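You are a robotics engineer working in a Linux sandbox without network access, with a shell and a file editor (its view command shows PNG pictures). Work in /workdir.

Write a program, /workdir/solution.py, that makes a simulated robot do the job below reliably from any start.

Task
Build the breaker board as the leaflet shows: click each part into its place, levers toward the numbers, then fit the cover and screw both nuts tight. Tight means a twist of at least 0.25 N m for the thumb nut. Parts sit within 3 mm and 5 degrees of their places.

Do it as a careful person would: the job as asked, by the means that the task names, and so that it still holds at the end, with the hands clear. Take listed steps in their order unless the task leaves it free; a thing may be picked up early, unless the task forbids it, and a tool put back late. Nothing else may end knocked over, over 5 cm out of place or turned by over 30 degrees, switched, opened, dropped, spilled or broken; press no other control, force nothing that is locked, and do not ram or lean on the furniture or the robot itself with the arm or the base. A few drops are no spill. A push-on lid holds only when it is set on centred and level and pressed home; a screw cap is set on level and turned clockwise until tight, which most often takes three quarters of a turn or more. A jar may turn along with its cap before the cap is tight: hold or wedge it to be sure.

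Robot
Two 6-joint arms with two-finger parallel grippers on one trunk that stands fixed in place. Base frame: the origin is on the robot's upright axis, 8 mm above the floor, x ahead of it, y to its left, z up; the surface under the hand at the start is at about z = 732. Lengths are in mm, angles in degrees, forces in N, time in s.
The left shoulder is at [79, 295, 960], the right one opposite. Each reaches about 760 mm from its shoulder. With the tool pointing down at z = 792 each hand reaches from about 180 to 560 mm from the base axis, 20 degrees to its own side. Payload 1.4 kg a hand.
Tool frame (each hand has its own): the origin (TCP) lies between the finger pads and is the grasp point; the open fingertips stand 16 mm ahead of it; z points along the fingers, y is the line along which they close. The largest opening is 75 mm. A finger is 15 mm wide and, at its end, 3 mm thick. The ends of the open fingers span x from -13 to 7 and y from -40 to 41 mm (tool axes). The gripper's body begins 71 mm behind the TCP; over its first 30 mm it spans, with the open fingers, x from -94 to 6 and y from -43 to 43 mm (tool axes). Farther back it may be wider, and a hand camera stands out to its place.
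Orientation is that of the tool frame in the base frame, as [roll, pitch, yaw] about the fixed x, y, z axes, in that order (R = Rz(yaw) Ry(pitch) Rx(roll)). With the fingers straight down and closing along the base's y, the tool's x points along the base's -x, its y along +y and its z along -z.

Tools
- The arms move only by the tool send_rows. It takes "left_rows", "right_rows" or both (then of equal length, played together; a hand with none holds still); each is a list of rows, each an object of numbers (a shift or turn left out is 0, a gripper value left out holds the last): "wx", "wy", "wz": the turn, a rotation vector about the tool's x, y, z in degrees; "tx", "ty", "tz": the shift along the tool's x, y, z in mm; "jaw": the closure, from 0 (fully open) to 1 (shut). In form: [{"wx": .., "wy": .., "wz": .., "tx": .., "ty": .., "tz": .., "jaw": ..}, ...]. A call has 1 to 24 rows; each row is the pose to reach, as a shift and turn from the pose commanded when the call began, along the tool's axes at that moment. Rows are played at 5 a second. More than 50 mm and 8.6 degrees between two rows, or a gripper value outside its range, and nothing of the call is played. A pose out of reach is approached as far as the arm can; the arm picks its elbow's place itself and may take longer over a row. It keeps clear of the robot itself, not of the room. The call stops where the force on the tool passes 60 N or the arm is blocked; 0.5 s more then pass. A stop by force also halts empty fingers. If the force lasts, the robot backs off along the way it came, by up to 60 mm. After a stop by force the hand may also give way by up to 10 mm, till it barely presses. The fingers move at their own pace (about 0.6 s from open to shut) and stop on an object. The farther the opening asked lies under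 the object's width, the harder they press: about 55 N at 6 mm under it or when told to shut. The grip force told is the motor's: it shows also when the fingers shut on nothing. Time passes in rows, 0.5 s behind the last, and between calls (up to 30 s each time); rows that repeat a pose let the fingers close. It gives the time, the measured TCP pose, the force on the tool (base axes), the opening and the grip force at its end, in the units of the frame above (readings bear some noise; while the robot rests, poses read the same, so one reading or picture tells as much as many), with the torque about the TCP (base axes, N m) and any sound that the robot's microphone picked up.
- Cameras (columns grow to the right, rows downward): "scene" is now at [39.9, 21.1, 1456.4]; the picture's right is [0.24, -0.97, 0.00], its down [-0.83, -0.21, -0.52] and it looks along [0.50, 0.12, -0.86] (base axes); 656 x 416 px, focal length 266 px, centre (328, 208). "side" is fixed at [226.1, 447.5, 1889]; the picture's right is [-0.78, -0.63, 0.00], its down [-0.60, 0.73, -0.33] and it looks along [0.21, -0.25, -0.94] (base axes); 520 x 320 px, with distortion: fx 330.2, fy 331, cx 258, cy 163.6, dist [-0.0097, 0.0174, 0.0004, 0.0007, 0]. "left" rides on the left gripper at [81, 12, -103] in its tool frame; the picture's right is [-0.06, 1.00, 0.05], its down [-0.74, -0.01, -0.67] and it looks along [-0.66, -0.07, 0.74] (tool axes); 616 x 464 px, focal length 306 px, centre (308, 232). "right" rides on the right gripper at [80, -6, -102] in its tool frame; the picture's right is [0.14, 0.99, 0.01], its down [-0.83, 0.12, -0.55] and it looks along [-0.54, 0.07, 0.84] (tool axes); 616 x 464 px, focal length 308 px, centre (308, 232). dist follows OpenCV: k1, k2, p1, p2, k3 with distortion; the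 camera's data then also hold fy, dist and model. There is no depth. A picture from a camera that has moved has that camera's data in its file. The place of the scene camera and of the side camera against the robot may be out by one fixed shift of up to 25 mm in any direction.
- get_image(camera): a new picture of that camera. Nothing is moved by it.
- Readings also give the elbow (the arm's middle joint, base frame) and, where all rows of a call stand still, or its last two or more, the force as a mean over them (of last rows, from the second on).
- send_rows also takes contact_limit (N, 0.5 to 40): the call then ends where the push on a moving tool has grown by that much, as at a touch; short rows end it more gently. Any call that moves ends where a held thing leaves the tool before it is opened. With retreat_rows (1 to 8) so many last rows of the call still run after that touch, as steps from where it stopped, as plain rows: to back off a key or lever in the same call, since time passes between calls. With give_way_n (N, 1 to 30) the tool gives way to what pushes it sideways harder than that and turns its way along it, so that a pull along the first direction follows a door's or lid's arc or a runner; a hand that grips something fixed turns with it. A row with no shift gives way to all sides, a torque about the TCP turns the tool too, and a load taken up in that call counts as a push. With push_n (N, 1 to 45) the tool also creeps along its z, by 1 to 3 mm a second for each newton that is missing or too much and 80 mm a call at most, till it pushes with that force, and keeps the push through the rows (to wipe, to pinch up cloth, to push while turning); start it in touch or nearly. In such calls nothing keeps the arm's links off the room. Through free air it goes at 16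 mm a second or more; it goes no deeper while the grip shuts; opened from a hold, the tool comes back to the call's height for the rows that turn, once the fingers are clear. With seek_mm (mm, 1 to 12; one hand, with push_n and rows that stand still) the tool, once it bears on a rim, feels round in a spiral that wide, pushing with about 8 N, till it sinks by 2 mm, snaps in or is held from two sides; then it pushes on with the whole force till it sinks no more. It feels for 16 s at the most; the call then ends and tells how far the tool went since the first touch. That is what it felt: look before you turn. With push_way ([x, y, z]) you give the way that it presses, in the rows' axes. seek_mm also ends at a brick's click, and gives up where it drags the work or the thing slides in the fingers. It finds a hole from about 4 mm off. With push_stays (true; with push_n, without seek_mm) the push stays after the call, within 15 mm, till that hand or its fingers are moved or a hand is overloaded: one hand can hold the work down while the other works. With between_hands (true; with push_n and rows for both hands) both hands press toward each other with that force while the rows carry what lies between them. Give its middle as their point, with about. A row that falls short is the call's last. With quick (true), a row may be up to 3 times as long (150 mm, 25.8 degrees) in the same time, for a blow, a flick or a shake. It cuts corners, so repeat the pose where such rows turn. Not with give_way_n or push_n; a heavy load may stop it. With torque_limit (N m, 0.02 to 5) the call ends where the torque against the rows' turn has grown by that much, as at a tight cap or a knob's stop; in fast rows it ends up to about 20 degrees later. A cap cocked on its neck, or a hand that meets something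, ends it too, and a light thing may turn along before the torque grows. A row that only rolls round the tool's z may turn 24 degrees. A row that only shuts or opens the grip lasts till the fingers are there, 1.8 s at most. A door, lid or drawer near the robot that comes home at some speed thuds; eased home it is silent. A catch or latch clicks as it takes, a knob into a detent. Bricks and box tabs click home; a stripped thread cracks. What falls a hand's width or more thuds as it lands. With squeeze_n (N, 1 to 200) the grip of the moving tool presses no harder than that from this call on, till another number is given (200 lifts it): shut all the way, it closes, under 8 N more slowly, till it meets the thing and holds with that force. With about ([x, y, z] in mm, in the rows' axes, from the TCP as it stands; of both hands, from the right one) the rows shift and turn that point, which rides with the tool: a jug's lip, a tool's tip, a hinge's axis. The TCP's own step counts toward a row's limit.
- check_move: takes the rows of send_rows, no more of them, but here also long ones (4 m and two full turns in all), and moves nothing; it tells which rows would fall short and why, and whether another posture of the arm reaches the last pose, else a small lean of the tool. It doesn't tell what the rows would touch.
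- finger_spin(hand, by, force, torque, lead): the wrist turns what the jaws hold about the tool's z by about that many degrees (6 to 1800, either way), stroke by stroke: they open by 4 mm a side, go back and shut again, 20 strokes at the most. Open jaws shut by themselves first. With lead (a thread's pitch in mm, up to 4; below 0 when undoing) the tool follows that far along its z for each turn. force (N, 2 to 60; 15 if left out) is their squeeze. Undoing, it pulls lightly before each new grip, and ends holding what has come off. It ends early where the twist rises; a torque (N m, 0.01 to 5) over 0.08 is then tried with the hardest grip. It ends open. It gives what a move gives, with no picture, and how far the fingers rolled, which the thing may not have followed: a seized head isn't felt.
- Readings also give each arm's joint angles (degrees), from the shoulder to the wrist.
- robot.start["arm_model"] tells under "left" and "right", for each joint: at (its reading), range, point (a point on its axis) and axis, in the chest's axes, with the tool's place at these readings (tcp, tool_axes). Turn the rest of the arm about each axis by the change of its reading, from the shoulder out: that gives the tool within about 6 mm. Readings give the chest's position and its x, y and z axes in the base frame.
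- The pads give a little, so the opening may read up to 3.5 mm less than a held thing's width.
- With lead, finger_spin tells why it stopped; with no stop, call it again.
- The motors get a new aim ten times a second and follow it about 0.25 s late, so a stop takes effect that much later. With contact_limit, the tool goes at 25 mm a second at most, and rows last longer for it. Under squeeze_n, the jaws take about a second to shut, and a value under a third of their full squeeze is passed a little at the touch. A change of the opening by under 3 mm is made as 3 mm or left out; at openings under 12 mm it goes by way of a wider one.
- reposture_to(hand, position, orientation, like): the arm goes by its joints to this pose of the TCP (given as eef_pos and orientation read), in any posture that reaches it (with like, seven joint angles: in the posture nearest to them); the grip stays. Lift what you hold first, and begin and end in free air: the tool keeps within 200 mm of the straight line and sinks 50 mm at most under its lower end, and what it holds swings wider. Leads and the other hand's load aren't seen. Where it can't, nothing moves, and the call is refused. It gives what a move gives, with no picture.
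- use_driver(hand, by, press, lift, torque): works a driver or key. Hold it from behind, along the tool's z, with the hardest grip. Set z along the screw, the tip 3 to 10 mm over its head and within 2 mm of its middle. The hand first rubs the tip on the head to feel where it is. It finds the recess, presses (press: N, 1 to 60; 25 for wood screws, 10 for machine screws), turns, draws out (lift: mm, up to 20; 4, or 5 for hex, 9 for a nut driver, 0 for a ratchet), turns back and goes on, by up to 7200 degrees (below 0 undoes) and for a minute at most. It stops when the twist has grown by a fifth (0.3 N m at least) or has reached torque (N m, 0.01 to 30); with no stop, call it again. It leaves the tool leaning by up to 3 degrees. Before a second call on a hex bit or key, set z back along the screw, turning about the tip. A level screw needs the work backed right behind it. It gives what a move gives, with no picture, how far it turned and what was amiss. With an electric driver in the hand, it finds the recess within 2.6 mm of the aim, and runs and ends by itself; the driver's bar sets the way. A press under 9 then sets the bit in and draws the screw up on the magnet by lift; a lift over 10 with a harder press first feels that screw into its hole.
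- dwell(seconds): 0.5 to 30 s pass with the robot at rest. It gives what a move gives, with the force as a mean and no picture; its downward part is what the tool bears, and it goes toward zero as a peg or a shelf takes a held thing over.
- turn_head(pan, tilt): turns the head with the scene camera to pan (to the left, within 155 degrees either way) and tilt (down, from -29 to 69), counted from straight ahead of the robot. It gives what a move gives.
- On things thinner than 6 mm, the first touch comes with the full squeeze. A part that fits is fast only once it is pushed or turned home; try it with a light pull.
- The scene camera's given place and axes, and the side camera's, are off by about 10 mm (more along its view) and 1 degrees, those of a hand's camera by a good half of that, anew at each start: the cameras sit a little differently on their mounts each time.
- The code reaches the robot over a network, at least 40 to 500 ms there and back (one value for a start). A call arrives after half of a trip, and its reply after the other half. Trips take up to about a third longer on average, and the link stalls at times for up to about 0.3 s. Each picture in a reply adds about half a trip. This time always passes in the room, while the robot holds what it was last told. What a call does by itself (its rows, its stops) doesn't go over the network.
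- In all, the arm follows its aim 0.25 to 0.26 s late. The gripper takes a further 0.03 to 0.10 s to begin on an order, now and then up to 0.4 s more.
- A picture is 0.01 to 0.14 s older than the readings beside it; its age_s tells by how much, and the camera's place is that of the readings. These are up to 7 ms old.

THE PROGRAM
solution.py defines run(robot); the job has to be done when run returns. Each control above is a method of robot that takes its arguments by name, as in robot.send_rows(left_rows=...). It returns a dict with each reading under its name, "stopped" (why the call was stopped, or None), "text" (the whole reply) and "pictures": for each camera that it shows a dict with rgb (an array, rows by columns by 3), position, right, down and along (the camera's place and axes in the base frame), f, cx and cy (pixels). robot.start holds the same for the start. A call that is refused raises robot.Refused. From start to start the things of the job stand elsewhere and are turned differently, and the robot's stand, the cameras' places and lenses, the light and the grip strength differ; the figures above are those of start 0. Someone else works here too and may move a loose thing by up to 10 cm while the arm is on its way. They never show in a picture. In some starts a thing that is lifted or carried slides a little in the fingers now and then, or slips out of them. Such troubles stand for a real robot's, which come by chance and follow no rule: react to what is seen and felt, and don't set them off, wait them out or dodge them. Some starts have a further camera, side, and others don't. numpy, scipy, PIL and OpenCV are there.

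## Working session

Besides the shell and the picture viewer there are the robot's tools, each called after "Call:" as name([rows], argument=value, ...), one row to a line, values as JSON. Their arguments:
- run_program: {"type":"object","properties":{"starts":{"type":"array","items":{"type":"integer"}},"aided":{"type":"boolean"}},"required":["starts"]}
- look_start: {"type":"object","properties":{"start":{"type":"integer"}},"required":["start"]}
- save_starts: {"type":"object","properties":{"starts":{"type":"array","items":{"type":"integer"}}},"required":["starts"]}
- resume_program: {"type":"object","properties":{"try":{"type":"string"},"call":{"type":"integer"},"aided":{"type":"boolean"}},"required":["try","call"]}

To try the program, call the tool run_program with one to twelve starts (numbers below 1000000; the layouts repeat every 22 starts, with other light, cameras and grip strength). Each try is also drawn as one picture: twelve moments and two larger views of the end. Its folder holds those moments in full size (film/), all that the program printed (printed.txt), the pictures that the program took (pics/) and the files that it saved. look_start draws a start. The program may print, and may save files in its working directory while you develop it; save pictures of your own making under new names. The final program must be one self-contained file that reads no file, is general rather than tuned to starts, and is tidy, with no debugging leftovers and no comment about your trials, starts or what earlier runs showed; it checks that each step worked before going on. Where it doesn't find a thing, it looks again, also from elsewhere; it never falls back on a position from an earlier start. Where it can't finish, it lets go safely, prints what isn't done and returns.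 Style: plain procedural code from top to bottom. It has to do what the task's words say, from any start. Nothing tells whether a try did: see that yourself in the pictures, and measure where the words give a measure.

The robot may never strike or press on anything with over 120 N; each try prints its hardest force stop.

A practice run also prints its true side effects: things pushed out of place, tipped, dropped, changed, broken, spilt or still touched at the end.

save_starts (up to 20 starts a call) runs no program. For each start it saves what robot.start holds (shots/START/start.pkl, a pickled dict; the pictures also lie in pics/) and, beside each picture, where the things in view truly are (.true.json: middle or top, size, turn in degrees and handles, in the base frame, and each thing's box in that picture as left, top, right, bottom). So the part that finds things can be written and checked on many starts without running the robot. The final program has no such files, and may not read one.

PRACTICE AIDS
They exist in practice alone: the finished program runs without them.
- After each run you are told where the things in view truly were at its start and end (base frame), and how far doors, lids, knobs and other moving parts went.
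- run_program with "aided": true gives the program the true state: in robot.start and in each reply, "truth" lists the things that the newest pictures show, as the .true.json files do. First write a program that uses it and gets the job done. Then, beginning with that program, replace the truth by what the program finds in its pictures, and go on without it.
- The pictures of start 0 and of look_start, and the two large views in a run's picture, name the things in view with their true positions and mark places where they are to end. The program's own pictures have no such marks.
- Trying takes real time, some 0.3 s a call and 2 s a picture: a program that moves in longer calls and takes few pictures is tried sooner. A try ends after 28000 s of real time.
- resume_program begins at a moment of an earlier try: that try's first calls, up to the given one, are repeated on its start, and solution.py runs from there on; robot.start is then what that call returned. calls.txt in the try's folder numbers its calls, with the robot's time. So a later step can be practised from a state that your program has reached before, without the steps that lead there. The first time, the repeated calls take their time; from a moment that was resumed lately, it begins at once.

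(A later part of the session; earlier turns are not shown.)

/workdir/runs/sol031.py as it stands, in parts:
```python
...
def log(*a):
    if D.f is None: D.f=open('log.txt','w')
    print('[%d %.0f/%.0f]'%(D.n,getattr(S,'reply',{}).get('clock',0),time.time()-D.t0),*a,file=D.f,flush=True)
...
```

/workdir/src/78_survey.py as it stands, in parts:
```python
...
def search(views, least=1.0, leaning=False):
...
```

```bash
cd /workdir && cat src/40_estimate.py src/45_finding.py
```

```text
# ---------------------------------------------------------------- one joint estimate of arms, cameras and things
# A frame is a pose together with the slopes of its twist against all unknowns.

DRIFT = np.array([1.2, 1.2, 1.2, 0.3, 0.3, 0.3])
SHADE = 0.6
FIT_FLOOR = np.diag([0.15, 0.15, 0.15, 0.06, 0.06, 0.06]) ** 2


def add_unknown(value, doubts):
    known = len(S.doubt)
    item = Record(value=value, first=value, doubts=np.array(doubts), at=np.arange(known, known + len(doubts)))
    S.doubt = np.pad(S.doubt, (0, len(doubts)))
    S.doubt[item.at, item.at] = np.square(doubts)
    S.unknowns.append(item)
    return item


def add_doubt(item, doubt):
    S.doubt[np.ix_(item.at, item.at)] += doubt


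def fade(item, part):
    S.doubt[item.at] *= part
    S.doubt[:, item.at] *= part


def spread(T, doubts):
    """The covariance of independent doubts along the axes of the frame T."""
    root = adjoint(T) * doubts
    return root @ root.T


def chain(frame, T, item=None):
    slopes = adjoint(inv(T)) @ frame[1]
    if item is not None:
        slopes[:, item.at] += np.eye(6)
    return frame[0] @ T, slopes


def relative(first, second):
    T = inv(first[0]) @ second[0]
    return T, second[1] - adjoint(inv(T)) @ first[1]


def doubt_of(frame):
    return frame[1] @ S.doubt @ frame[1].T


def bend_terms(hand, q):
    """How offsets and sag under the arm's weight add to the joints' readings."""
    return np.c_[np.eye(6), np.diag(weight_torques(hand, q) - [0, 7, 5, 0, 0, 0])[:, 1:5]]


def true_tool(hand, q):
    arm = S.arms[hand]
    return forward(hand, q + bend_terms(hand, q) @ arm.bend.value) @ arm.drift.value


def joints_for(hand, T):
    """The readings at which the tool truly has the pose T."""
    arm = S.arms[hand]
    q = inverse(hand, T @ inv(arm.drift.value))
    return q - bend_terms(hand, q - bend_terms(hand, q) @ arm.bend.value) @ arm.bend.value


def tool_of(hand):
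    return true_tool(hand, S.arms[hand].q)


def frame_of(name):
    """The frame of the table, of a hand's tool or of a thing."""
    slopes = np.zeros((6, len(S.doubt)))
    if not isinstance(name, str):
        return chain(frame_of(name.parent), name.place.value, name.place)
    if name == 'table':
        slopes[2, S.table.at] = 1
        return shift(0, 0, table_z()), slopes
    arm = S.arms[name]
    slopes[:, arm.bend.at] = jacobian(name, arm.q) @ bend_terms(name, arm.q)
    slopes[:, arm.drift.at] = np.eye(6)
    return tool_of(name), slopes


def table_z():
    return float(S.table.value[0])


def pose_of(name):
    if not isinstance(name, str):
        return pose_of(name.parent) @ name.place.value
    return shift(0, 0, table_z()) if name == 'table' else tool_of(name)


def middle_of(thing):
    return carry(pose_of(thing), thing.shape.middle * S.scale)


def seen_from(view, name):
    """A frame in the camera's; a kit that is larger than thought seems nearer."""
    mount = S.arms[view.hand].mount
    T, slopes = relative(chain(frame_of(view.hand), mount.value, mount), frame_of(name))
    if not isinstance(name, str):
        slopes[:3, S.size.at[0]] = -T[:3, 3] @ T[:3, :3] / S.scale
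    return T, slopes


def camera_of(view):
    return true_tool(view.hand, view.q) @ S.arms[view.hand].mount.value


def amend(change):
    for item in S.unknowns:
        item.value = item.value @ nudge(change[item.at]) if item.value.ndim == 2 else item.value + change[item.at]
    S.scale = float(S.size.value[0])


def learn(slopes, weight, pull, floor=0.0):
    """A Kalman step for a measurement that is given by its weight matrix and its pull."""
    lever = S.doubt @ slopes.T
    gain = lever @ inv(np.eye(len(slopes)) + weight @ (slopes @ lever + floor))
    S.doubt -= gain @ weight @ lever.T
    S.doubt = (S.doubt + S.doubt.T) / 2
    amend(gain @ pull)


def learn_fit(frame, fit, trust=1.0):
    learn(frame[1], trust * fit.H, trust * (fit.H @ twist(inv(frame[0]) @ fit.T) + fit.g), FIT_FLOOR)


def note_travel(arm, q):
    """What the arm's model misses changes as the arm moves."""
    way = size(q - arm.q)
    kept = np.exp(-way / 60 - 0.025 * min(way, 1))
    fade(arm.drift, kept)
    add_doubt(arm.drift, np.diag((1 - kept ** 2) * DRIFT ** 2))
    arm.drift.value = nudge(kept * twist(arm.drift.value))
    arm.q = q


def level_doubt(thing, T, along, turning, upward=0.05, tipping=0.05):
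    """Doubt about a thing at the pose T that lies mostly in the level."""
    return spread(pose(thing.shape.middle * S.scale, T[:3, :3].T), [along, along, upward, tipping, tipping, turning])


def assign(thing, parent, T, doubt):
    """Starts a thing's estimate anew, at the pose T on its parent."""
    thing.parent, thing.place.value = parent, T
    fade(thing.place, 0)
    add_doubt(thing.place, doubt)


def add_thing(kind):
    thing = Record(number=len(S.things), kind=kind, shape=S.shapes[kind], parent=None, tried=0.0, fast=False,
                   place=add_unknown(np.eye(4), np.ones(6)))
    S.things.append(thing)
    return thing


def known_things():
    return [thing for thing in S.things if (S.plate if thing.parent is S.plate else thing).parent is not None]


def fitted_parts():
    return [thing for thing in S.things if thing.parent is S.plate]


def part_at(kind, x):
    return next((part for part in fitted_parts() if part.kind == kind and abs(part.place.value[0, 3] - x * S.scale) < 9), None)


# ---------------------------------------------------------------- looking

def take_view(hand, picture=None):
    arm = S.arms[hand]
    picture = picture or listen(S.robot.get_image(camera=hand))['pictures'][hand]
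    body = np.median(picture['rgb'][-24:, 150:450].reshape(-1, 3), 0) + 1.0
    arm.casts.append(body / body.mean())
    view = make_view(picture, np.median(arm.casts[:12], 0))
    view.hand, view.q, view.fits = hand, arm.q, []
    mask_grippers(view)
    learn_table(view, view.free)
    return view


def mask_grippers(view):
    for hand in HANDS:
        T = inv(camera_of(view)) @ tool_of(hand)
        for hull in gripper_hulls(S.arms[hand].gap):
            points = carry(T, hull)
            if points[:, 2].min() > 5:
                fill(view.free, project(view, points), 0)
    margin = int(np.clip(5 + 8 * np.sqrt(S.doubt[(S.arms[view.hand].mount.at[0],) * 2]), 5, 35)) | 1
    view.free = cv2.erode(view.free, np.ones((margin, margin)))


def learn_mount(view):
    """Finds how the camera truly sits, by the hand's own open fingers."""
    bare = Record(**{**vars(view), 'free': np.ones_like(view.free)})
    frame, shape = seen_from(view, view.hand), finger_shape(S.arms[view.hand].gap)
    shape.edges[:, :3] /= S.scale
    fit = fit_shape(bare, shape, frame[0], doubt_of(frame) + 4 * FIT_FLOOR, good=0.9)
    if fit is not None and fit.match > 0.7:
        view.fits.append((view.hand, fit))
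        learn_fit(frame, fit, 0.5)


def in_sight(view, T, shape):
    points = carry(T, np.r_[shape.box, [shape.middle]] * S.scale)
    return ((points[:, 2] > 30) & (np.abs(project(view, points) - view.centre) < view.centre).all(1)).any()


def well_in_sight(view, thing):
    T = inv(camera_of(view)) @ pose_of(thing)
    shown = visible_edges(view, thing.shape, T, hiding(view, thing, T))
    return len(shown.rows) > 0.8 * len(facing_edges(thing.shape, inv(T)[:3, 3] / S.scale)[0])


def things_in_sight(view):
    back = inv(camera_of(view))
    placed = [(thing, back @ pose_of(thing)) for thing in known_things()]
    return [(thing, T) for thing, T in placed if thing.kind in ('plate', 'cover') or in_sight(view, T, thing.shape)]


def hiding(view, thing, T):
    """Shapes and poses of the other things that may stand before one at the pose T in the camera's frame."""
    def cone(shape, place):
        middle = carry(place, shape.middle * S.scale)
        return unit(middle), np.arcsin(min(1, S.scale * size(shape.box[0] - shape.middle) / size(middle)))
    way, width = cone(thing.shape, T)
    cones = [(other.shape, place, *cone(other.shape, place)) for other, place in things_in_sight(view) if other is not thing]
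    return [(shape, place) for shape, place, to, half in cones if np.arccos(min(1, to @ way)) < width + half]


def match_thing(view, thing):
    frame = seen_from(view, thing)
    return fit_shape(view, thing.shape, frame[0], 2 * doubt_of(frame) + 9 * FIT_FLOOR, hiding(view, thing, frame[0]))


def convincing(fit, least=0.43):
    return fit is not None and fit.count > 12 and fit.match > least + 2 / fit.count + 0.008 * fit.strain and fit.strain < 30


def track(view, thing, least=0.43):
    """Refines the estimate by a thing that is where it was thought to be; tells whether it is (None: too little shows)."""
    fit = match_thing(view, thing)
    note_fit(view, thing, fit, convincing(fit, least))  #DEV
    if not convincing(fit, least):
        return None if fit is None or fit.count < 30 else False
    learn_fit(seen_from(view, thing), fit, 0.4)
    return True


def look(hand, wanted=(), landmarks=2):
    """Takes a picture and refines the estimate by the wanted things and by a few more."""
    view = take_view(hand)
    view.table = np.multiply(view.table, [1, 1, SHADE])
    near = sorted(things_in_sight(view), key=lambda item: size(item[1][:3, 3]) - 150 * (item[0].kind == 'plate'))
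    for thing, _ in near[:landmarks + 3]:
        if landmarks and thing.kind != 'nut' and thing.parent not in HANDS and thing not in wanted:
            landmarks -= bool(track(view, thing))
    view.found = [thing for thing in wanted if track(view, thing)]
    return view
# ---------------------------------------------------------------- finding things anew

LARGE, NOSE = ('plate', 'cover'), 3
PLAIN = [PAINTS.index(name) for name in ('table', 'grey', 'white', 'slate', 'steel', 'black')]


def level_grid(middle, cell, reach):
    steps = np.arange(-reach, reach + 1) * cell
    return middle + np.dstack([*np.meshgrid(steps, steps), np.zeros((len(steps),) * 2)])


def on_level(view, image, points):
    return sample(image, project(view, carry(inv(camera_of(view)), points)))


def unexplained(view, paint):
    """The pixels where this paint can't belong to a known thing."""
    mask = view.free.copy()
    for thing, T in things_in_sight(view):
        if thing.kind not in LARGE or paint in PLAIN:
            for hull in thing.shape.hulls:
                fill(mask, project(view, carry(T, hull * S.scale)), 0)
    return cv2.erode(mask, np.ones((5, 5)))


def key_solid(kind):
    """The solid by which a kind of thing catches the eye."""
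    return 2 if kind == 'nut' else NOSE if kind in MODULES and MODULES[kind][0] not in ('white', 'black') else 0


def peaks(worth, apart, least, count):
    worth, found = worth.copy(), []
    while len(found) < count and worth.max() > least:
        row, column = np.unravel_index(worth.argmax(), worth.shape)
        found.append((row, column))
        cv2.circle(worth, (int(column), int(row)), apart, float(least), -1)
    return found


def sight_lines(view, kind):
    """Rays from the camera along which a thing of this kind may be, each with its promise and the view."""
    eye, paint = camera_of(view)[:3, 3], S.shapes[kind].paint[key_solid(kind)]
    cell = 1.3 if kind == 'nut' else 4.0
    points = level_grid(np.r_[eye[:2], table_z() + (NUT_TOP if kind == 'nut' else 30)], cell, int(480 / cell))
    near = (size(points - eye) < (620 if kind in LARGE else 540)) & (np.abs(points[..., :2] - [520, 0]) < [420, 780]).all(2)
    if kind == 'nut':
        light = on_level(view, view.value, points)
        ring = (np.abs(size(level_grid(0, cell, 7)) - 7.2 * S.scale) < 1.3).astype(np.uint8)
        warm = on_level(view, likeness(view, PAINTS.index('brass')) * unexplained(view, paint), points)
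        worth = (cv2.erode(light, ring) - light) / (cv2.dilate(light, ring) + 5) * ramp(cv2.blur(warm, (13, 13)), 0.05, 0.3)
        found = peaks(worth * near, 15, 0.08, 4)
    else:
        worth = on_level(view, likeness(view, paint) * unexplained(view, paint), points)
        width = 12 if kind in LARGE else 3.5 if paint in PLAIN else 2
        worth = cv2.GaussianBlur(worth, (0, 0), width) - 0.8 * cv2.GaussianBlur(worth, (0, 0), 3 * width)
        found = peaks(worth * near, int(3 * width + 6), 0.1, 4 if paint in PLAIN and kind not in LARGE else 3)
    return [(worth[at] * (1.6 - size(points[at] - eye) / 500), view, points[at] - eye) for at in found]


def guesses(view, kind, ray, gains):
    """Poses on the table along a ray, with how well their paints explain the picture, the best first."""
    shape, key, eye, found = S.shapes[kind], key_solid(kind), camera_of(view)[:3, 3], []
    anchor = (shape.low[key] + shape.high[key]) / 2 * S.scale * ([0, 0, 1] if kind in LARGE else 1)
    cell, reach, slack, step = (6.0, 34, 22, 7.5) if kind in LARGE else (3.0, 26, 4 if key else 8, 15)
    for rest in resting_poses(kind):
        key_place = carry(rest, anchor)
        middle = eye + ray * (table_z() + key_place[2] - eye[2]) / ray[2]
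        if kind == 'nut':
            return [(1.0, pose(middle - key_place) @ rest)]
        seen = {paint: on_level(view, gain, level_grid(middle, cell, reach + slack)) for paint, gain in gains.items()}
        rays = level_grid(middle, cell, reach) - eye
        for heading in np.arange(0, 180 if kind == 'cover' or kind == 'plate' and not fitted_parts() else 360, step):
            T = pose(middle) @ rot(2, heading) @ pose(-key_place) @ rest
            solid = cast(shape, carry(inv(T), eye) / S.scale, rays.reshape(-1, 3) @ T[:3, :3])[1].reshape(rays.shape[:2])
            rim = cv2.dilate((solid >= 0).astype(np.uint8), np.ones((5, 5))) > 0
            paints = np.where(solid >= 0, shape.paint[solid], rim - 1)
            score = sum(cv2.matchTemplate(seen[paint], (paints == paint).astype(np.float32), cv2.TM_CCORR) for paint in seen)
            _, best, _, at = cv2.minMaxLoc(score)
            found.append((best / np.sqrt(rim.sum()), shift(*(np.array(at) - slack) * cell, 0) @ T))
    kept = []
    for score, T in sorted(found, key=lambda guess: -guess[0]):
        if all(size(twist(inv(T) @ other)[3:]) > 25 for _, other in kept) and len(kept) < 3:
            kept.append((score, T))
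    return kept


def paint_score(view, thing, T):
    """How well the paints on a thing's faces agree with the picture, and the part of it that shows."""
    shape = thing.shape
    box = project(view, carry(T, shape.box * S.scale))
    pixels = np.stack(np.meshgrid(*np.linspace(box.min(0), box.max(0), 45).T), -1).reshape(-1, 2)
    solid = cast(shape, inv(T)[:3, 3] / S.scale, np.c_[pixels - view.centre, np.full(len(pixels), view.f)] @ T[:3, :3])[1]
    shown = (solid >= 0) & (sample(view.free, pixels) > 0.99)
    paints, counts = np.unique(shape.paint[solid[shown]], return_counts=True)
    scores = [sample(likeness(view, paint), pixels[shown & (shape.paint[solid] == paint)]).mean() for paint in paints]
    nose = ramp((solid[shown] == NOSE).sum(), 0, 0.08 * shown.sum() + 1) if thing.kind in MODULES else 1
    return nose * np.sqrt(counts) @ scores / (np.sqrt(counts).sum() + 1e-9), shown.sum() / max(1, (solid >= 0).sum())


def fit_guess(view, thing, T, leaning):
    """The fit near a guessed pose in the base frame, whichever way round does better, with its worth."""
    fits = []
    level = np.sqrt(np.diag(doubt_of(chain(seen_from(view, 'table'), shift(*T[:2, 3], 0)))))
    upward, tipping = (12, 14) if leaning else (level[2] + 1, level[3:5].max() + 0.5)
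    T = inv(camera_of(view)) @ T
    for _ in range(1 if thing.kind in (*BARS, 'nut', 'blanking module') else 2):
        doubt = level_doubt(thing, camera_of(view) @ T, 4 + 0.4 * upward + 6 * (thing.kind in LARGE), 6, upward, tipping)
        fit = fit_shape(view, thing.shape, T, doubt, hiding(view, thing, T), good=0.85)
        if fit is None or fit.match < 0.3:
            break
        fit.paint, fit.shown = paint_score(view, thing, fit.T)
        fit.worth = fit.match + 0.5 * fit.paint - 4 / fit.count - ramp(fit.shown, 0.8 if thing.kind in LARGE else 0.95, 0)
        fit.worth += {'plate': len(fitted_parts()) / 100, 'cover': 0.1, 'light breaker': -0.1, 'blanking module': -0.1}.get(thing.kind, 0)
        fits.append(fit)
        T = fit.T @ rot(2, 180)
    return fits


def revisit(view):
    note_travel(S.arms[view.hand], view.q)


def discover(views, thing, least=1.0, leaning=False):
    """Searches pictures for a thing whose place isn't known; tells whether it is found."""
    def gain(paint):
        rival = np.maximum(likeness(view, 0), 0.45) if paint else 0.3
        return cv2.blur((likeness(view, paint) - rival) * unexplained(view, paint), (3, 3)) * (1 if paint in PLAIN else 2)

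    best, source, leaning = Record(worth=0.0), None, leaning and (thing.kind not in LARGE or least <= 1)
    lines = sorted((line for view in views for line in sight_lines(view, thing.kind)), key=lambda line: -line[0])
    for tried, (_, view, ray) in enumerate(lines[:12 if least > 1 else 40]):
        if best.worth < 1.22 - 0.04 * min(tried, 3):
            revisit(view)
            for score, T in guesses(view, thing.kind, ray, {paint: gain(paint) for paint in {0, *thing.shape.paint}}):
                for fit in fit_guess(view, thing, T, leaning) if score > 0 else ():
                    if fit.worth > best.worth:
                        best, source = fit, view
    note_guess(source, thing, best)  #DEV
    if best.worth < least - 0.05 * (thing.kind == 'nut'):
        return False
    revisit(source)
    T = inv(pose_of('table')) @ camera_of(source) @ best.T
    T = T if leaning else laid(thing, T)
    assign(thing, 'table', T, level_doubt(thing, T, 200, 60, *((30, 30) if leaning else ())))
    source.fits.append((thing, best))
    learn_fit(seen_from(source, thing), best, 0.25)
    for view in views:
        if view is not source and in_sight(view, inv(camera_of(view)) @ pose_of(thing), thing.shape):
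            revisit(view)
            fit = match_thing(view, thing)
            if convincing(fit) and fit.match > 0.7 + 0.008 * fit.strain and fit.count > 45:
                view.fits.append((thing, fit))
                learn_fit(seen_from(view, thing), fit, 0.25)
    return True


def solve_afresh(views):
    """Works the whole estimate out again from the first pictures at once, which undoes early errors."""
    for _ in range(3):
        weight, pull = np.zeros_like(S.doubt), np.zeros(len(S.doubt))
        for item in S.unknowns:
            off = twist(inv(item.value) @ item.first) if item.value.ndim == 2 else item.first - item.value
            weight[item.at, item.at], pull[item.at] = item.doubts ** -2.0, off / item.doubts ** 2
        for thing in known_things():
            thing.place.value, pull[thing.place.at] = laid(thing, thing.place.value), 0
            weight[np.ix_(thing.place.at, thing.place.at)] = inv(level_doubt(thing, thing.place.value, 200, 60, 0.3, 0.15))
        for view in views:
            revisit(view)
            drift, H, g = S.arms[view.hand].drift, np.zeros_like(weight), np.zeros_like(pull)
            drift.value, pull[drift.at] = np.eye(4), 0
            for thing, fit in view.fits:
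                T, slopes = seen_from(view, thing)
                miss = twist(inv(T) @ pose(fit.T[:3, 3] * (1 if thing in HANDS else S.scale / fit.scale), fit.T[:3, :3]))
                slack = FIT_FLOOR + (slopes[:, drift.at] * DRIFT ** 2) @ slopes[:, drift.at].T
                strain = miss @ np.linalg.solve(4 * np.eye(6) + fit.H @ slack, fit.H @ miss)
                soften = inv(4 * np.eye(6) + fit.H @ FIT_FLOOR) / (1 + (strain / 25) ** 2)
                H, g = H + slopes.T @ soften @ fit.H @ slopes, g + slopes.T @ soften @ (fit.H @ miss + fit.g)
            share = H[:, drift.at] @ inv(H[np.ix_(drift.at, drift.at)] + np.diag(DRIFT ** -2))
            rest = ~np.isin(np.arange(len(pull)), drift.at)
            weight += (H - share @ H[drift.at]) * np.outer(rest, rest)
            pull += (g - share @ g[drift.at]) * rest
        S.doubt = inv(weight)
        amend(S.doubt @ pull)
```

```bash
cd /workdir && cat src/60_planning.py
```

```text
# ---------------------------------------------------------------- choosing grips and places

WORK_LOW, WORK_HIGH = np.array([-80, -35, -50, -78, -68, -110]), np.array([80, 100, 76, 80, 68, 110])
CARRY_HEIGHT, CELL, GRID = 108.0, 4.0, (450, 300)
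REGRIP_COST = 7.0


def gripper_balls(hand, gaps):
    """Middles (one set for each opening) and radii of balls that fill a gripper, its wrist and its camera."""
    balls = []
    for z, back, thick in ((14.5, -8, 3), (9, -13, 4.2), (3, -18, 5.2), (-4, -24, 6.5), (-12, -31, 8.2),
                           (-21, -40, 12), (-32, -56, 16.5), (-46, -90, 21)):
        for x in np.linspace(back + thick / 2, 7 - thick / 2, 2 + int((7 - back - thick) / max(thick, 11))):
            balls += [(x, k * thick / 2, z, thick / 2, k) for k in (-1, 1)]
    balls += [(x, y, -71, 21, 0) for x in (-78, -55, -33, -10) for y in (-29, 0, 29)]
    balls += [(-44, 0, -110, 34, 0), (-44, 0, -165, 52, 0)]
    balls.append((*carry(S.arms[hand].mount.value, np.array([0, 0, -11.0])), 21, 0))
    balls = np.array(balls)
    return balls[:, :3] + np.multiply.outer(np.asarray(gaps) / 2, balls[:, 4:] * [0, 1, 0]), balls[:, 3]


def blocks_of(shape, T):
    thick = (shape.high - shape.low).min(1) > 2
    return [(inv(T @ pose((low + high) / 2)), (high - low) / 2)
            for low, high in zip(shape.low[thick] * S.scale, shape.high[thick] * S.scale)]


def obstacles(*without):
    return [block for thing in known_things() if thing.parent not in HANDS and thing not in without
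            for block in blocks_of(thing.shape, pose_of(thing))]


def clearance(middles, radii, blocks):
    """How far each set of balls stays from the blocks."""
    least = np.full(len(middles), 99.0)
    for back, half in blocks:
        near = size(carry(back, middles[:, 0])) < size(half) + 240
        out = np.abs(carry(back, middles[near])) - half
        least[near] = np.minimum(least[near], (size(np.maximum(out, 0)) - radii).min(1))
    return least


def tightness(room):
    return np.where(room > 1, 16 * np.exp(-np.maximum(room, 0) / 4), np.inf)


def opening_for(width):
    return np.minimum(width + 20, 75)


def grip_families(kind):
    """Where a thing can be pinched: the point, the turn that lays y along the closing line, width, cost and use."""
    across_x, across_y, across_z = rot(2, 90), np.eye(4), rot(0, 90)
    if kind in MODULES:
        w = MODULES[kind][1]
        return ([((0, 0, 56), across_y, 45, 0, 'fit')]
                + [((k * w, 0, 58.5), across_y, 45, 0.5 + 2 * k ** 2, 'fit') for k in (0, 0.4, -0.4, 0.65, -0.65)]
                + [((0, y, z), across_x, 2 * w, cost, 'move') for y, z, cost in ((0, 42, 0), (0, 56, 1), (-28, 35, 2), (28, 35, 2))]
                + [((x, y, 22), across_z, 44, 2, 'move') for x in (0.4 * w, -0.4 * w) for y in (-35, 35)])
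    if kind in BARS:
        return ([((x, 0, 18), across_y, 11.4, abs(x) / 6, 'fit') for x in (0, -7, 7)]
                + [((x, y, 14), across_z, BAR_TOP, abs(x) / 25, 'pass') for x in (0, -23, 23) for y in (-4, 4)])
    if kind == 'nut':
        return [((0, 0, z), rot(2, angle), NUT_WIDTH, 0, 'fit') for angle in range(0, 180, 15) for z in (10, 11.5)]
    if kind == 'cover':
        return ([((0, 36.8, 61.5), across_y, 12.7, 0, 'fit')]
                + [((x, 36.8, 61.5), across_y, 12.7, 0, 'move') for x in (-32, 32)]
                + [((x, RAIL_Y, 45), across_x, 29, 1, 'move') for x in (-135.5, 135.5)]
                + [((x, -55.3, 45), across_y, 39.4, 1 + abs(x) / 100, 'move') for x in (-85, -45, 0, 45, 85)])
    return [((x, RAIL_Y, 44), rot(2, angle), 11, 0, 'move') for x in (-STUD_X, STUD_X) for angle in range(0, 180, 15)]


def grips_of(thing):
    """All grips on a kind of thing, as tool poses in its frame."""
    key = 'bar' if thing.kind in BARS else thing.kind
    if key not in S.grips:
        rows = [(pose(np.multiply(point, S.scale)) @ across @ rot(2, flip) @ rot(1, angle) @ shift(0, 0, -8),
                 width * S.scale, cost, use) for point, across, width, cost, use in grip_families(thing.kind)
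                for flip in (0, 180) for angle in np.arange(0, 360, 7.5)]
        tools, widths, costs, uses = (np.array(column) for column in zip(*rows))
        middles, radii = gripper_balls('left', opening_for(widths))
        room = clearance(carry(tools, middles), radii, blocks_of(thing.shape, np.eye(4)))
        keep = room > 0.5
        S.grips[key] = Record(tools=tools[keep], widths=widths[keep], uses=uses[keep], costs=(costs + 3 * ramp(room, 4, 0))[keep])
    return S.grips[key]


def body_room(hand, tools):
    """How far the gripper stays from the robot's own stand and shoulder."""
    balls = np.array([(-10, 38, -15, 62), (-10, -38, -15, 62), (-58, 0, -68, 102), (94, 0, -122, 47.0)])
    middles = carry(tools, balls[:, :3])
    stand = size(np.maximum(np.abs(middles) - (127, 410, 833), 0))
    shoulder = size((middles - SHOULDER[hand])[..., :2]) - 25
    return (np.minimum(stand, shoulder) - balls[:, 3]).min(-1)


def posture_cost(hand, tools):
    q, room = inverse(hand, tools), body_room(hand, tools)
    margin = np.minimum(q - WORK_LOW, WORK_HIGH - q)
    cost = ramp(margin, 18, 0) ** 2 @ [2, 2, 2, 1, 2, 1.5] + 6 * ramp(q[..., 2], 15, -50) ** 2 + 5 * ramp(room, 55, 22) ** 2
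    wrist = tools[..., :3, 3] - tools[..., :3, :3] @ np.array(TOOL)
    clear = (size((wrist - SHOULDER[hand])[..., :2]) > 170) & (wrist[..., 0] > 150) & (room > 22)
    return np.where((margin.min(-1) > 0) & clear, cost, np.inf)


def reach_cost(hand, tools):
    """The cost of the postures at tool poses and above them."""
    return posture_cost(hand, tools) + 0.2 * posture_cost(hand, shift(0, 0, 90) @ tools)


def table_cost(hand, tools, widths):
    middles, radii = gripper_balls(hand, opening_for(widths))
    room = (middles * tools[:, None, 2, :3]).sum(2) + tools[:, 2, 3:] - radii - table_z()
    tips, rest = room[:, radii < 3].min(1), room[:, radii > 5].min(1)
    upright = (tips > -0.5) & (np.abs(tools[:, 2, 1]) < 0.6) & (tools[:, 2, 2] < -0.3)
    return np.where(upright, 2 * ramp(tips, 2, -1) + 0.5 * tightness(rest) + 2 * (1 + tools[:, 2, 2]), np.inf)


def crowding_cost(hand, tools, widths, blocks):
    middles, radii = gripper_balls(hand, opening_for(widths))
    return tightness(clearance(carry(tools, middles), radii, blocks))


def grip_costs(thing, T, blocks, before=0.0):
    """For both hands, the cost of each grip on the thing at the pose T, added to a cost before."""
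    grips = grips_of(thing)
    tools, costs = T @ grips.tools, np.zeros((2, len(grips.costs))) + grips.costs / 2 + before
    for hand, cost in zip(HANDS, costs):
        cost += reach_cost(hand, tools)
        live = np.isfinite(cost)
        cost[live] += table_cost(hand, tools[live], grips.widths[live])
        live = np.isfinite(cost)
        cost[live] += crowding_cost(hand, tools[live], grips.widths[live], blocks)
    return costs


def resting_poses(kind):
    """The ways a thing can lie on the table, with its middle over the origin; upright comes first."""
    turns = [np.eye(4)]
    if kind in MODULES:
        turns += [rot(1, 90), rot(1, -90), rot(0, 90), rot(0, -90)] + [rot(1, 180)] * (kind == 'blanking module')
    if kind in BARS:
        turns += [rot(0, 90), rot(0, -90)]
    shape = S.shapes[kind]
    return [shift(0, 0, np.ptp(carry(T, shape.box)[:, 2]) * S.scale / 2) @ T @ pose(-shape.middle * S.scale) for T in turns]


def rest_of(thing, T):
    return max(resting_poses(thing.kind), key=lambda rest: rest[2, :3] @ T[2, :3])


def cells(points):
    return points[..., :2] / CELL + [0, GRID[0] / 2]


def outline(thing, T=None):
    return carry(pose_of(thing) if T is None else T, thing.shape.box * S.scale)


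def room_map(*without, lane=1):
    """The distance from each cell of the table to the nearest thing or to the lane that is kept free."""
    free = 1 - lane * S.lane
    for thing in known_things():
        if thing.parent not in HANDS and thing not in without:
            fill(free, cells(outline(thing)), 0)
    return cv2.distanceTransform(free, cv2.DIST_L2, 5) * CELL


def learn_ground():
    """The table is known to lie between the things that stand on it."""
    inside = np.zeros(GRID, np.uint8)
    fill(inside, cells(np.concatenate([outline(thing) for thing in known_things()])), 1)
    S.ground = CELL * (cv2.distanceTransform(inside, cv2.DIST_L2, 5) - cv2.distanceTransform(1 - inside, cv2.DIST_L2, 5))


def footprint(thing, rest):
    """Points in the thing's frame that cover the table under it in a resting pose."""
    half = outline(thing, rest).max(0)
    xs, ys = (np.linspace(-reach, reach, 2 + int(reach / 12)) for reach in half[:2])
    return carry(inv(rest), np.array([(x, y, 0) for x in xs for y in ys]))


def free_spots(thing):
    """For each resting pose: poses on free table, and their costs."""
    room, groups = room_map(thing), []
    rows, columns = np.nonzero((room > 20) & (S.ground > 4) & (np.arange(GRID[1]) * CELL < 620))
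    for rest in resting_poses(thing.kind)[:3] if len(rows) else ():
        chosen = S.random.integers(0, len(rows), 6000)
        spots = rot(2, S.random.uniform(-180, 180, len(chosen)))
        spots[:, :3, 3] = np.c_[columns[chosen] * CELL, (rows[chosen] - GRID[0] / 2) * CELL, np.full(len(chosen), table_z())]
        under = cells(carry(spots @ rest, footprint(thing, rest)))
        inside = sample(S.ground, under)
        costs = (tightness((sample(room, under).min(1) - 8) / 2.5) + size(spots[:, :2, 3] - middle_of(thing)[:2]) / 400
                 + np.where(inside.min(1) > -0.3 * size(thing.shape.box[0] - thing.shape.middle) - 8,
                            3 * ramp(inside.min(1), 5, -25), np.inf))
        keep = np.flatnonzero(np.isfinite(costs))[:1500]
        groups.append((shift(0, 0, table_z()) @ rest, spots[keep] @ rest, costs[keep]))
    return groups


def rough_costs(thing, costs, rest, spots):
    """The least cost of any of the rated grips at each spot, other things left aside."""
    grips, least = grips_of(thing), np.full(len(spots), np.inf)
    for hand, cost in zip(HANDS, costs):
        cost = cost + table_cost(hand, rest @ grips.tools, grips.widths)
        for i in np.argsort(cost)[:16]:
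            if np.isfinite(cost[i]):
                least = np.minimum(least, cost[i] + reach_cost(hand, spots @ grips.tools[i]))
    return least


def slide_path(thing, start, end):
    """Poses along which a thing is drawn over the table: it turns only once it is well on its way."""
    middle = pose(thing.shape.middle * S.scale)
    return [pose(between(start @ middle, end @ middle, part)[:3, 3], between(start, end, part ** 2)[:3, :3]) @ inv(middle)
            for part in np.linspace(0, 1, 13)[1:]]


def slide_costs(thing, spot, picks, blocks, room):
    path = np.array(slide_path(thing, pose_of(thing), spot))
    touching = (sample(room, cells(carry(path, footprint(thing, resting_poses(thing.kind)[0])))) < 5).any(1)
    costs = grip_costs(thing, spot, blocks, picks) + 12 * touching.sum()
    for T in path[2:-1:3]:
        costs = np.maximum(costs, grip_costs(thing, T, blocks, np.where(np.isfinite(costs), picks, np.inf)))
    return costs


def as_plan(thing, costs, spot=None, extra=0.0):
    side, grip = np.unravel_index(costs.argmin(), costs.shape)
    return Record(thing=thing, hand=HANDS[side], grip=grip, spot=spot, cost=costs.min() + extra)


def plan_move(thing, goal, direct=True):
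    """The next grip, and the spot to set the thing down at unless the grip serves the goal at once."""
    blocks = obstacles(thing)
    picks = grip_costs(thing, pose_of(thing), blocks, thing.tried)
    best = as_plan(thing, picks + goal, extra=0 if direct else np.inf)
    if best.cost < picks.min() + goal.min() + REGRIP_COST or np.isinf(picks.min()):
        return best
    groups, room = free_spots(thing), room_map(thing)
    if not groups:
        return best
    spots, costs = (np.concatenate([group[k] for group in groups]) for k in (1, 2))
    there = np.concatenate([rough_costs(thing, picks, *group[:2]) for group in groups])
    for _ in range(3):
        onward = costs + REGRIP_COST + np.concatenate([rough_costs(thing, goal, *group[:2]) for group in groups])
        for i in np.argsort(there + onward)[:120]:
            if there[i] + onward[i] < best.cost - 1.5:
                move = (slide_costs(thing, spots[i], picks, blocks, room) if thing.kind == 'cover'
                        else grip_costs(thing, spots[i], blocks, picks))
                plan = as_plan(thing, move, spots[i], costs[i] + REGRIP_COST + grip_costs(thing, spots[i], blocks, goal).min())
                best = min(best, plan, key=lambda option: option.cost)
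        if best.cost < picks.min() + onward.min() + REGRIP_COST + 6 or np.isinf(onward.min(initial=np.inf)):
            break
        varied = np.argsort(onward + S.random.uniform(0, 12, len(onward)))[:30]
        goal = np.min([grip_costs(thing, spots[i], blocks, onward[i]) for i in varied], 0)
    return best


def plan_rake(thing, without):
    """A way to draw a thing to where it can be gripped, with the shut fingertips on its far edge or in its window."""
    T, blocks, room = pose_of(thing), obstacles(thing, *without), room_map(thing, *without, lane=0)
    under, moves = carry(T, footprint(thing, rest_of(thing, T))), []
    for way in (far * rot(2, angle)[:3, 0] for far in (45, 80, 120, 170) for angle in range(0, 360, 20)):
        path = cells(under + np.linspace(way * 20 / size(way), way, 8)[:, None])
        if sample(room, path).min() > 10 and sample(S.ground, path)[-1].mean() > 8:
            moves.append((grip_costs(thing, pose(way) @ T, blocks).min() + size(way) / 50, way))
    tools, ends = S.turns[S.turns[:, 2, 2] < -0.4], corners((-5.8, -2.9, 16), (7, 2.9, 16))
    shares = np.exp(-carry(tools, ends)[..., 2] / 2.5)
    tips, best = shares @ ends / shares.sum(1, keepdims=True), Record(cost=np.inf)
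    for hand, (cost, way) in product(HANDS, sorted(moves, key=lambda move: move[0])[:16]):
        reach = 1 / np.abs(T[:3, :3].T @ unit(way) / (thing.shape.box[-1] - thing.shape.middle) / S.scale).max()
        place = middle_of(thing) - unit(way) * (3 + (NUT_WIDTH * S.scale / 2 if thing.kind == 'nut' else reach))
        place[2] = outline(thing)[:, 2].max()
        if thing.kind == 'cover':
            window = corners((-108, RAIL_Y - 11, COVER_TOP - 3), (108, RAIL_Y + 11, COVER_TOP - 3))
            place = min(carry(T, window * S.scale), key=lambda corner: size(corner - SHOULDER[hand]))
        placed = tools.copy()
        placed[:, :3, 3] = place - carry(tools, tips[:, None])[:, 0]
        costs = cost + 3 + 3 * tools[:, 2, 2] + 8 * np.cross(tools[:, :3, 2], unit(way))[:, 2] ** 2
        costs += np.max([posture_cost(hand, pose(part * way) @ placed) for part in (0, 0.5, 1)], 0)
        live = np.argsort(costs)[:150]
        middles, radii = gripper_balls(hand, 0.0)
        balls, radii = carry(placed[live], middles[radii > 5]), radii[radii > 5]
        costs = (costs[live] + tightness((balls[..., 2] - radii).min(1) - table_z() - 5)
                 + tightness(clearance(balls, radii, blocks_of(thing.shape, T)) + 3)
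                 + np.max([tightness(clearance(balls + part * way, radii, blocks)) for part in (0, 0.33, 0.67, 1)], 0))
        if costs.min() < best.cost:
            i = live[costs.argmin()]
            best = Record(thing=thing, hand=hand, grip=None, hold=inv(T) @ placed[i], tip=tips[i], way=way, cost=costs.min())
    return best


def spot_for(hand, thing):
    """Where a hand can set down its load as it holds it."""
    before = np.full((2, len(grips_of(thing).costs)), np.inf)
    before[HANDS.index(hand), thing.grip] = 0
    blocks, options = obstacles(thing), []
    for rest, spots, costs in free_spots(thing):
        for i in np.argsort(costs + rough_costs(thing, before, rest, spots))[:60]:
            options.append((costs[i] + grip_costs(thing, spots[i], blocks, before).min(), spots[i]))
    return min([(30.0, thing.origin)] + options, key=lambda option: option[0])[1]


def fit_costs(thing, seats):
    """The cost of each grip for putting the thing into the best of these seats, with the plate at its station.
    The shut fingers should keep off the neighbours."""
    grips = grips_of(thing)
    lean = np.degrees(np.arccos(np.clip(-grips.tools[:, 2, 2], -1, 1)))
    costs = np.where((grips.uses == 'fit') & (lean < 40), (lean / 25) ** 4, np.inf)
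    parts = [block for part in fitted_parts() for block in blocks_of(part.shape, S.station @ part.place.value)]
    middles, radii = gripper_balls('left', grips.widths - 8)

    def catching(T):
        return 6 * ramp(clearance(carry(T @ grips.tools, middles), radii, parts), 2, -3) if thing.kind in MODULES else 0

    blocks = parts + blocks_of(S.plate.shape, S.station)
    return np.min([grip_costs(thing, S.station @ seat, blocks, costs + catching(S.station @ seat)) for seat in seats], 0)


def meeting_costs(hand, tool):
    """For each way to turn a thing where the hands meet, the cost of having this tool pose on it."""
    tools = shift(370, 0, table_z() + 175) @ S.turns @ tool
    wrist, costs = -tools[:, :3, :3] @ np.array(TOOL), np.full(len(tools), np.inf)
    apart = (wrist[:, 1] * SIDE[hand] > 50) & (wrist[:, 2] > -10)
    costs[apart] = posture_cost(hand, tools[apart]) + 0.3 * posture_cost(hand, tools[apart] @ shift(0, 0, -55))
    return costs + 8 * ramp(wrist[:, 1] * SIDE[hand], 120, 60) + 8 * ramp(wrist[:, 2], 70, -10)


def passing_pairs(thing):
    """Grips to give and to take a bar by; for each pair, how near the grippers come and what meeting costs each giver."""
    grips = grips_of(thing)
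    if S.pairs is None:
        giving = np.flatnonzero((grips.uses == 'pass') & (grips.tools[:, 1, 2] * grips.tools[:, 1, 3] < -5))
        taking = np.flatnonzero((grips.uses == 'fit') & (grips.tools[:, 2, 2] < -0.85))
        middles, radii = gripper_balls('left', opening_for(grips.widths) + 6)
        balls = carry(grips.tools, middles)
        room = np.array([[(cdist(balls[a], balls[b]) - radii - radii[:, None]).min() for b in taking] for a in giving])
        meeting = []
        for giver in HANDS:
            takes = np.array([meeting_costs(OTHER[giver], tool) for tool in grips.tools[taking]])
            meeting.append([(takes + meeting_costs(giver, tool)).min(1) for tool in grips.tools[giving]])
        S.pairs = giving, taking, tightness(room), np.array(meeting)
    return S.pairs


def plan_passing(thing, seats):
    """The cost, the other hand's grip and the pose of a bar that is to change hands."""
    giving, taking, near, _ = passing_pairs(thing)
    taker = OTHER[thing.parent]
    takes = fit_costs(thing, seats)[HANDS.index(taker), taking] + near[list(giving).index(thing.grip)]
    costs = np.array([meeting_costs(taker, tool) for tool in grips_of(thing).tools[taking]])
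    costs += takes[:, None] + meeting_costs(thing.parent, inv(thing.place.value))
    grip, way = np.unravel_index(costs.argmin(), costs.shape)
    return costs.min(), taking[grip], shift(370, 0, table_z() + 175) @ S.turns[way]


def goal_costs(thing, seats):
    """As fit_costs, but a bar may also get there by way of the other hand."""
    costs = fit_costs(thing, seats)
    if thing.kind in BARS:
        giving, taking, near, meeting = passing_pairs(thing)
        costs[:, giving] = (near + 0.5 * meeting + costs[::-1, None, taking]).min(2) + 2
    return costs


def plan_next(thing, seats, direct=True, waiting=()):
    """The next move on a thing's way to a seat. Where no grip gets at it, it is raked, or a neighbour goes first."""
    best, middle = plan_move(thing, goal_costs(thing, seats), direct), middle_of(thing)[:2]
    least = np.inf if np.isinf(best.cost) else grip_costs(thing, pose_of(thing), obstacles(thing), thing.tried).min()
    if least < 14:
        return best
    way = np.linspace(middle, middle + 130 * unit(SHOULDER[HANDS[int(middle[1] < 0)]][:2] - middle), 8)
    others = [other for other in known_things() if other.parent == 'table' and other not in (thing, S.plate, *waiting)]
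    others.sort(key=lambda other: cdist(way, carry(pose_of(other), other.shape.edges[:, :3] * S.scale)[:, :2]).min())
    blocker = None
    for count in range(min(len(others), 3) + 1 if len(waiting) < 3 else 1):
        extra = sum(30 if other.kind == 'cover' else 9 for other in others[:count])
        gripped = grip_costs(thing, pose_of(thing), obstacles(thing, *others[:count]), thing.tried).min() if count else np.inf
        rake = plan_rake(thing, others[:count]) if min(gripped, least - extra) > 14 else Record(cost=np.inf)
        if extra + min(gripped, rake.cost + 8) < least:
            least = extra + min(gripped, rake.cost + 8)
            best, blocker = (best, others[count - 1]) if count else (rake, None)
    if blocker:
        lane = S.lane
        S.lane = cv2.line(lane.copy(), *(tuple(cell) for cell in cells(way[::7]).astype(int).tolist()), 1, int(130 / CELL))
        aside = plan_next(blocker, seats_of(blocker.kind), False, (thing, *waiting))
        S.lane, best = lane, aside if np.isfinite(aside.cost) else best
    return best


def lane_of(drag):
    """The cells that the plate and the low parts of the grippers sweep, and those between it and the robot."""
    lane = np.zeros(GRID, np.uint8)
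    fill(lane, cells(outline(S.plate, shift(-130, 0, 0) @ drag.path[-1])), 1)
    for T in [pose_of(S.plate)] + drag.path:
        fill(lane, cells(outline(S.plate, T)), 1)
        for hand, grip in drag.grips.items():
            middles, radii = gripper_balls(hand, 30.0)
            middles = carry(T @ grips_of(S.plate).tools[grip], middles)
            fill(lane, cells(middles[middles[:, 2] - radii < table_z() + 84]), 1)
    return cv2.dilate(lane, cv2.getStructuringElement(cv2.MORPH_ELLIPSE, (7, 7)))


def things_in(lane):
    def crosses(thing):
        own = np.zeros(GRID, np.uint8)
        fill(own, cells(outline(thing)), 1)
        return (own & lane).any()
    return [thing for thing in known_things() if thing.parent == 'table' and thing is not S.plate and crosses(thing)]


def work_cost(T):
    """How awkward the plate's far ends are for the hands when it has the pose T."""
    along = T[:3, 0] * np.sign(T[1, 0])
    ends = [(hand, T[:3, 3] - 105 * S.scale * SIDE[hand] * along + [0, 0, 72], bearing(-SIDE[hand] * along)) for hand in HANDS]
    return sum(min(posture_cost(hand, tool_down(place, heading, 22)), 12) for hand, place, heading in ends)


def plan_drag():
    """Where both hands are to draw the plate by its studs, so that each of them reaches all of its slots."""
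    start, grips, drags = pose_of(S.plate), grips_of(S.plate), []
    sides = np.sign(grips.tools[:, 0, 3] * start[1, 0]) * [[1], [-1]]
    picks = grip_costs(S.plate, start, [], np.where(sides > 0, 0, np.inf))
    picks += np.minimum(grip_costs(S.plate, start, obstacles(S.plate)), 20)
    for x in (330, 355, 380, 405, 430):
        for y in (-50, -25, 0, 25, 50):
            for heading in (-10, 0, 10):
                end = shift(x, y, table_z()) @ rot(2, heading + 90 * np.sign(start[1, 0]))
                costs = grip_costs(S.plate, end, [], picks)
                drag = Record(path=slide_path(S.plate, start, end), grips=dict(zip(HANDS, costs.argmin(1))))
                drag.lane = lane_of(drag)
                crossed = things_in(drag.lane)
                drag.cost = (0.3 * costs.min(1).sum() + 2.5 * work_cost(end) + abs(heading) / 20
                             + 30 * ramp(sample(S.ground, cells(end[None, :3, 3]))[0], 60, 15)
                             + sum(12 if thing.kind == 'cover' else 2 for thing in crossed))
                drags.append(drag)
    return min(drags, key=lambda drag: drag.cost)
```

```bash
cd /workdir && f(){ awk -v a=$2 -v b=$3 '{n=substr($1,2)+0} n>=a&&n<=b' runs/$1/log.txt | grep -v -E "settle|stepped" | cut -c1-150; }; f 034_start74 706 735 | tail -32; echo; f 034_start86 226 236 | tail -22;  echo; f 034_start102 842 858 | grep -v "fit .* plate"
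```

```text
[706 1043/1203]     fit 196 light breaker OK m0.99 n134 s0.4 [ 0.4  0.1  0.6  0.  -0.1  0. ]
[706 1043/1203]     fit 196 plate OK m0.86 n306 s0.3 [ 0.  -0.4  0.7 -0.1  0.2  0.1]
[708 1046/1208]     fit 197 light breaker OK m0.98 n134 s0.2 [ 0.2  0.   0.3 -0.   0.  -0. ]
[708 1046/1208]     fit 197 plate OK m0.89 n224 s0.3 [ 0.3 -0.2 -0.5 -0.1  0.1  0.1]
[712 1049/1212]     fit 198 light breaker OK m0.96 n134 s0.2 [ 0.1  0.   0.4 -0.   0.1  0. ]
[712 1049/1212]     fit 198 plate OK m0.93 n233 s1.0 [ 0.  -0.7  0.4 -0.1 -0.2  0. ]
[714 1051/1214]     fit 199 light breaker OK m0.97 n134 s0.1 [ 0.1 -0.   0.2 -0.1  0.1  0. ]
[714 1051/1214]     fit 199 plate OK m0.91 n239 s0.3 [ 0.4 -0.1  0.1 -0.  -0.1  0. ]
[714 1051/1214]   ABOVE [0. 0.] [-1.95  2.74 15.18  0.46  5.84  0.05] [-0.41  0.31]
[717 1054/1218]     fit 200 light breaker OK m0.89 n118 s0.2 [ 0.2 -0.   0.2 -0.  -0.1  0.2]
[717 1054/1218]     fit 200 plate OK m0.90 n233 s1.3 [-0.5  0.3 -0.9 -0.1  0.  -0.1]
[717 1054/1218]   DOWN light breaker right 2.5 [-0.34  0.19  2.1   0.01  4.66  0.21]
[719 1057/1223]   press 15 [-1.7 -1.8 11.6] False
[720 1058/1225]   press 24 [-1.5 -1.6 19.5] False
[721 1060/1227]   press 32 [-0.7 -1.7 26.8] False
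[722 1062/1229]   press 39 [-2.1 -2.5 31.5] False
[723 1063/1232]   press 46 [-3.2 -3.5 38.3] False
[724 1065/1234]   press 52 [ 0.3  1.5 42.7] False
[727 1068/1239]     fit 201 light breaker OK m0.94 n134 s0.0 [-0.1 -0.   0.  -0.   0.1  0. ]
[727 1068/1239]     fit 201 plate OK m0.88 n245 s1.2 [-0.4 -0.8  1.3 -0.1  0.2  0. ]
[727 1068/1239] SETBACK the light breaker didn't click 
[735 1079/1252]     fit 202 light breaker OK m0.98 n134 s0.2 [-0.3 -0.1 -0.2 -0.1  0.2 -0.1]

[230 433/537]     fit 66 neutral bar OK m0.54 n58 s0.1 [ 0.3 -0.  -0.1  0.1 -0.1  0. ]
[230 433/537]     fit 66 plate OK m0.83 n314 s1.6 [ 0.4  0.7 -0.5  0.2 -0.  -0.1]
[231 435/539]   ABOVE [0. 0.] [-1.51  2.73 11.8   0.81 -0.42 -0.29] [-0.29  0.38]
[234 438/544]     fit 67 neutral bar no m0.46 n53 s0.9 [ 0.1 -0.3 -0.1  0.1 -0.   0.2]
[234 438/544]     fit 67 neutral bar no m0.51 n57 s5.6 [-7.3  0.9 -6.9 -1.1 11.7  2.5]
[234 438/544] SETBACK the neutral bar can't be made out in the fingers 

[843 1393/1443]     fit 236 blanking module OK m0.97 n125 s0.5 [ 0.3 -0.3 -0.3 -0.2  0.2 -0.1]
[845 1398/1448]   CAUGHT [-2.83 -5.66 56.89 -0.35  5.13  0.06]
[847 1400/1451]     fit 237 blanking module OK m0.96 n125 s0.5 [-0.  -0.2 -0.2 -0.   0.4 -0. ]
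[849 1403/1455]     fit 238 blanking module OK m0.97 n75 s0.1 [ 0.   0.1 -0.   0.1  0.1 -0. ]
[852 1406/1458]     fit 239 blanking module OK m0.93 n74 s1.8 [-0.4 -0.1  0.1 -0.1  1.   0.1]
[857 1412/1465]     fit 240 blanking module OK m0.91 n75 s1.9 [-0.6 -0.1  0.1 -0.1  1.1  0.2]
```

```bash
cd /workdir && cat > dev/st2.py <<'E'
import sys,glob,re,numpy as np,collections
for d in sorted(sum([glob.glob('/workdir/runs/%s*'%r) for r in sys.argv[1:]],[])):
    last=None;P=[];M=collections.defaultdict(list);cur=None;on=False
    for l in open(d+'/log.txt'):
        m=re.search(r'press (\d+) \[(.*?)\] (\w+)',l)
        if m: last=m
        if 'SEATED' in l and 'cover' not in l: P.append(int(last[1]))
        if "didn't click" in l: P.append(99)
        m=re.search(r'pinch (.*?) \d',l)
        if m: cur=m[1];on=True
        if 'SEATED' in l or 'PLAN' in l or 'SETBACK' in l: on=False
        m=re.search(r'fit \d+ (.*?) (OK|no) m([\d.]+) n(\d+)',l)
        if m and on and m[1]==cur: M['bar' if 'bar' in cur else cur if cur in('nut','cover','plate') else 'mod'].append(float(m[3])-2/int(m[4]))
    print(d[14:],*P,' '.join('%s %.2f/%.2f'%(k,np.percentile(v,10),np.median(v)) for k,v in sorted(M.items()) if k!='plate'))
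E
python3 dev/st2.py 031 032 033 034; python3 dev/show.py 034_start86 1 2 65 67
```

```text
031_start103 39 46 24 24 32 32 39 32 39 39 39 39 bar 0.55/0.72 cover 0.84/0.87 mod 0.72/0.85 nut 0.84/0.86
031_start73 39 39 39 24 39 24 15 15 15 24 15 24 bar 0.57/0.76 cover 0.87/0.90 mod 0.73/0.86 nut 0.81/0.86Traceback (most recent call last):
  File "/workdir/dev/st2.py", line 7, in <module>
    if 'SEATED' in l and 'cover' not in l: P.append(int(last[1]))
                                                        ~~~~^^^
TypeError: 'NoneType' object is not subscriptable
```

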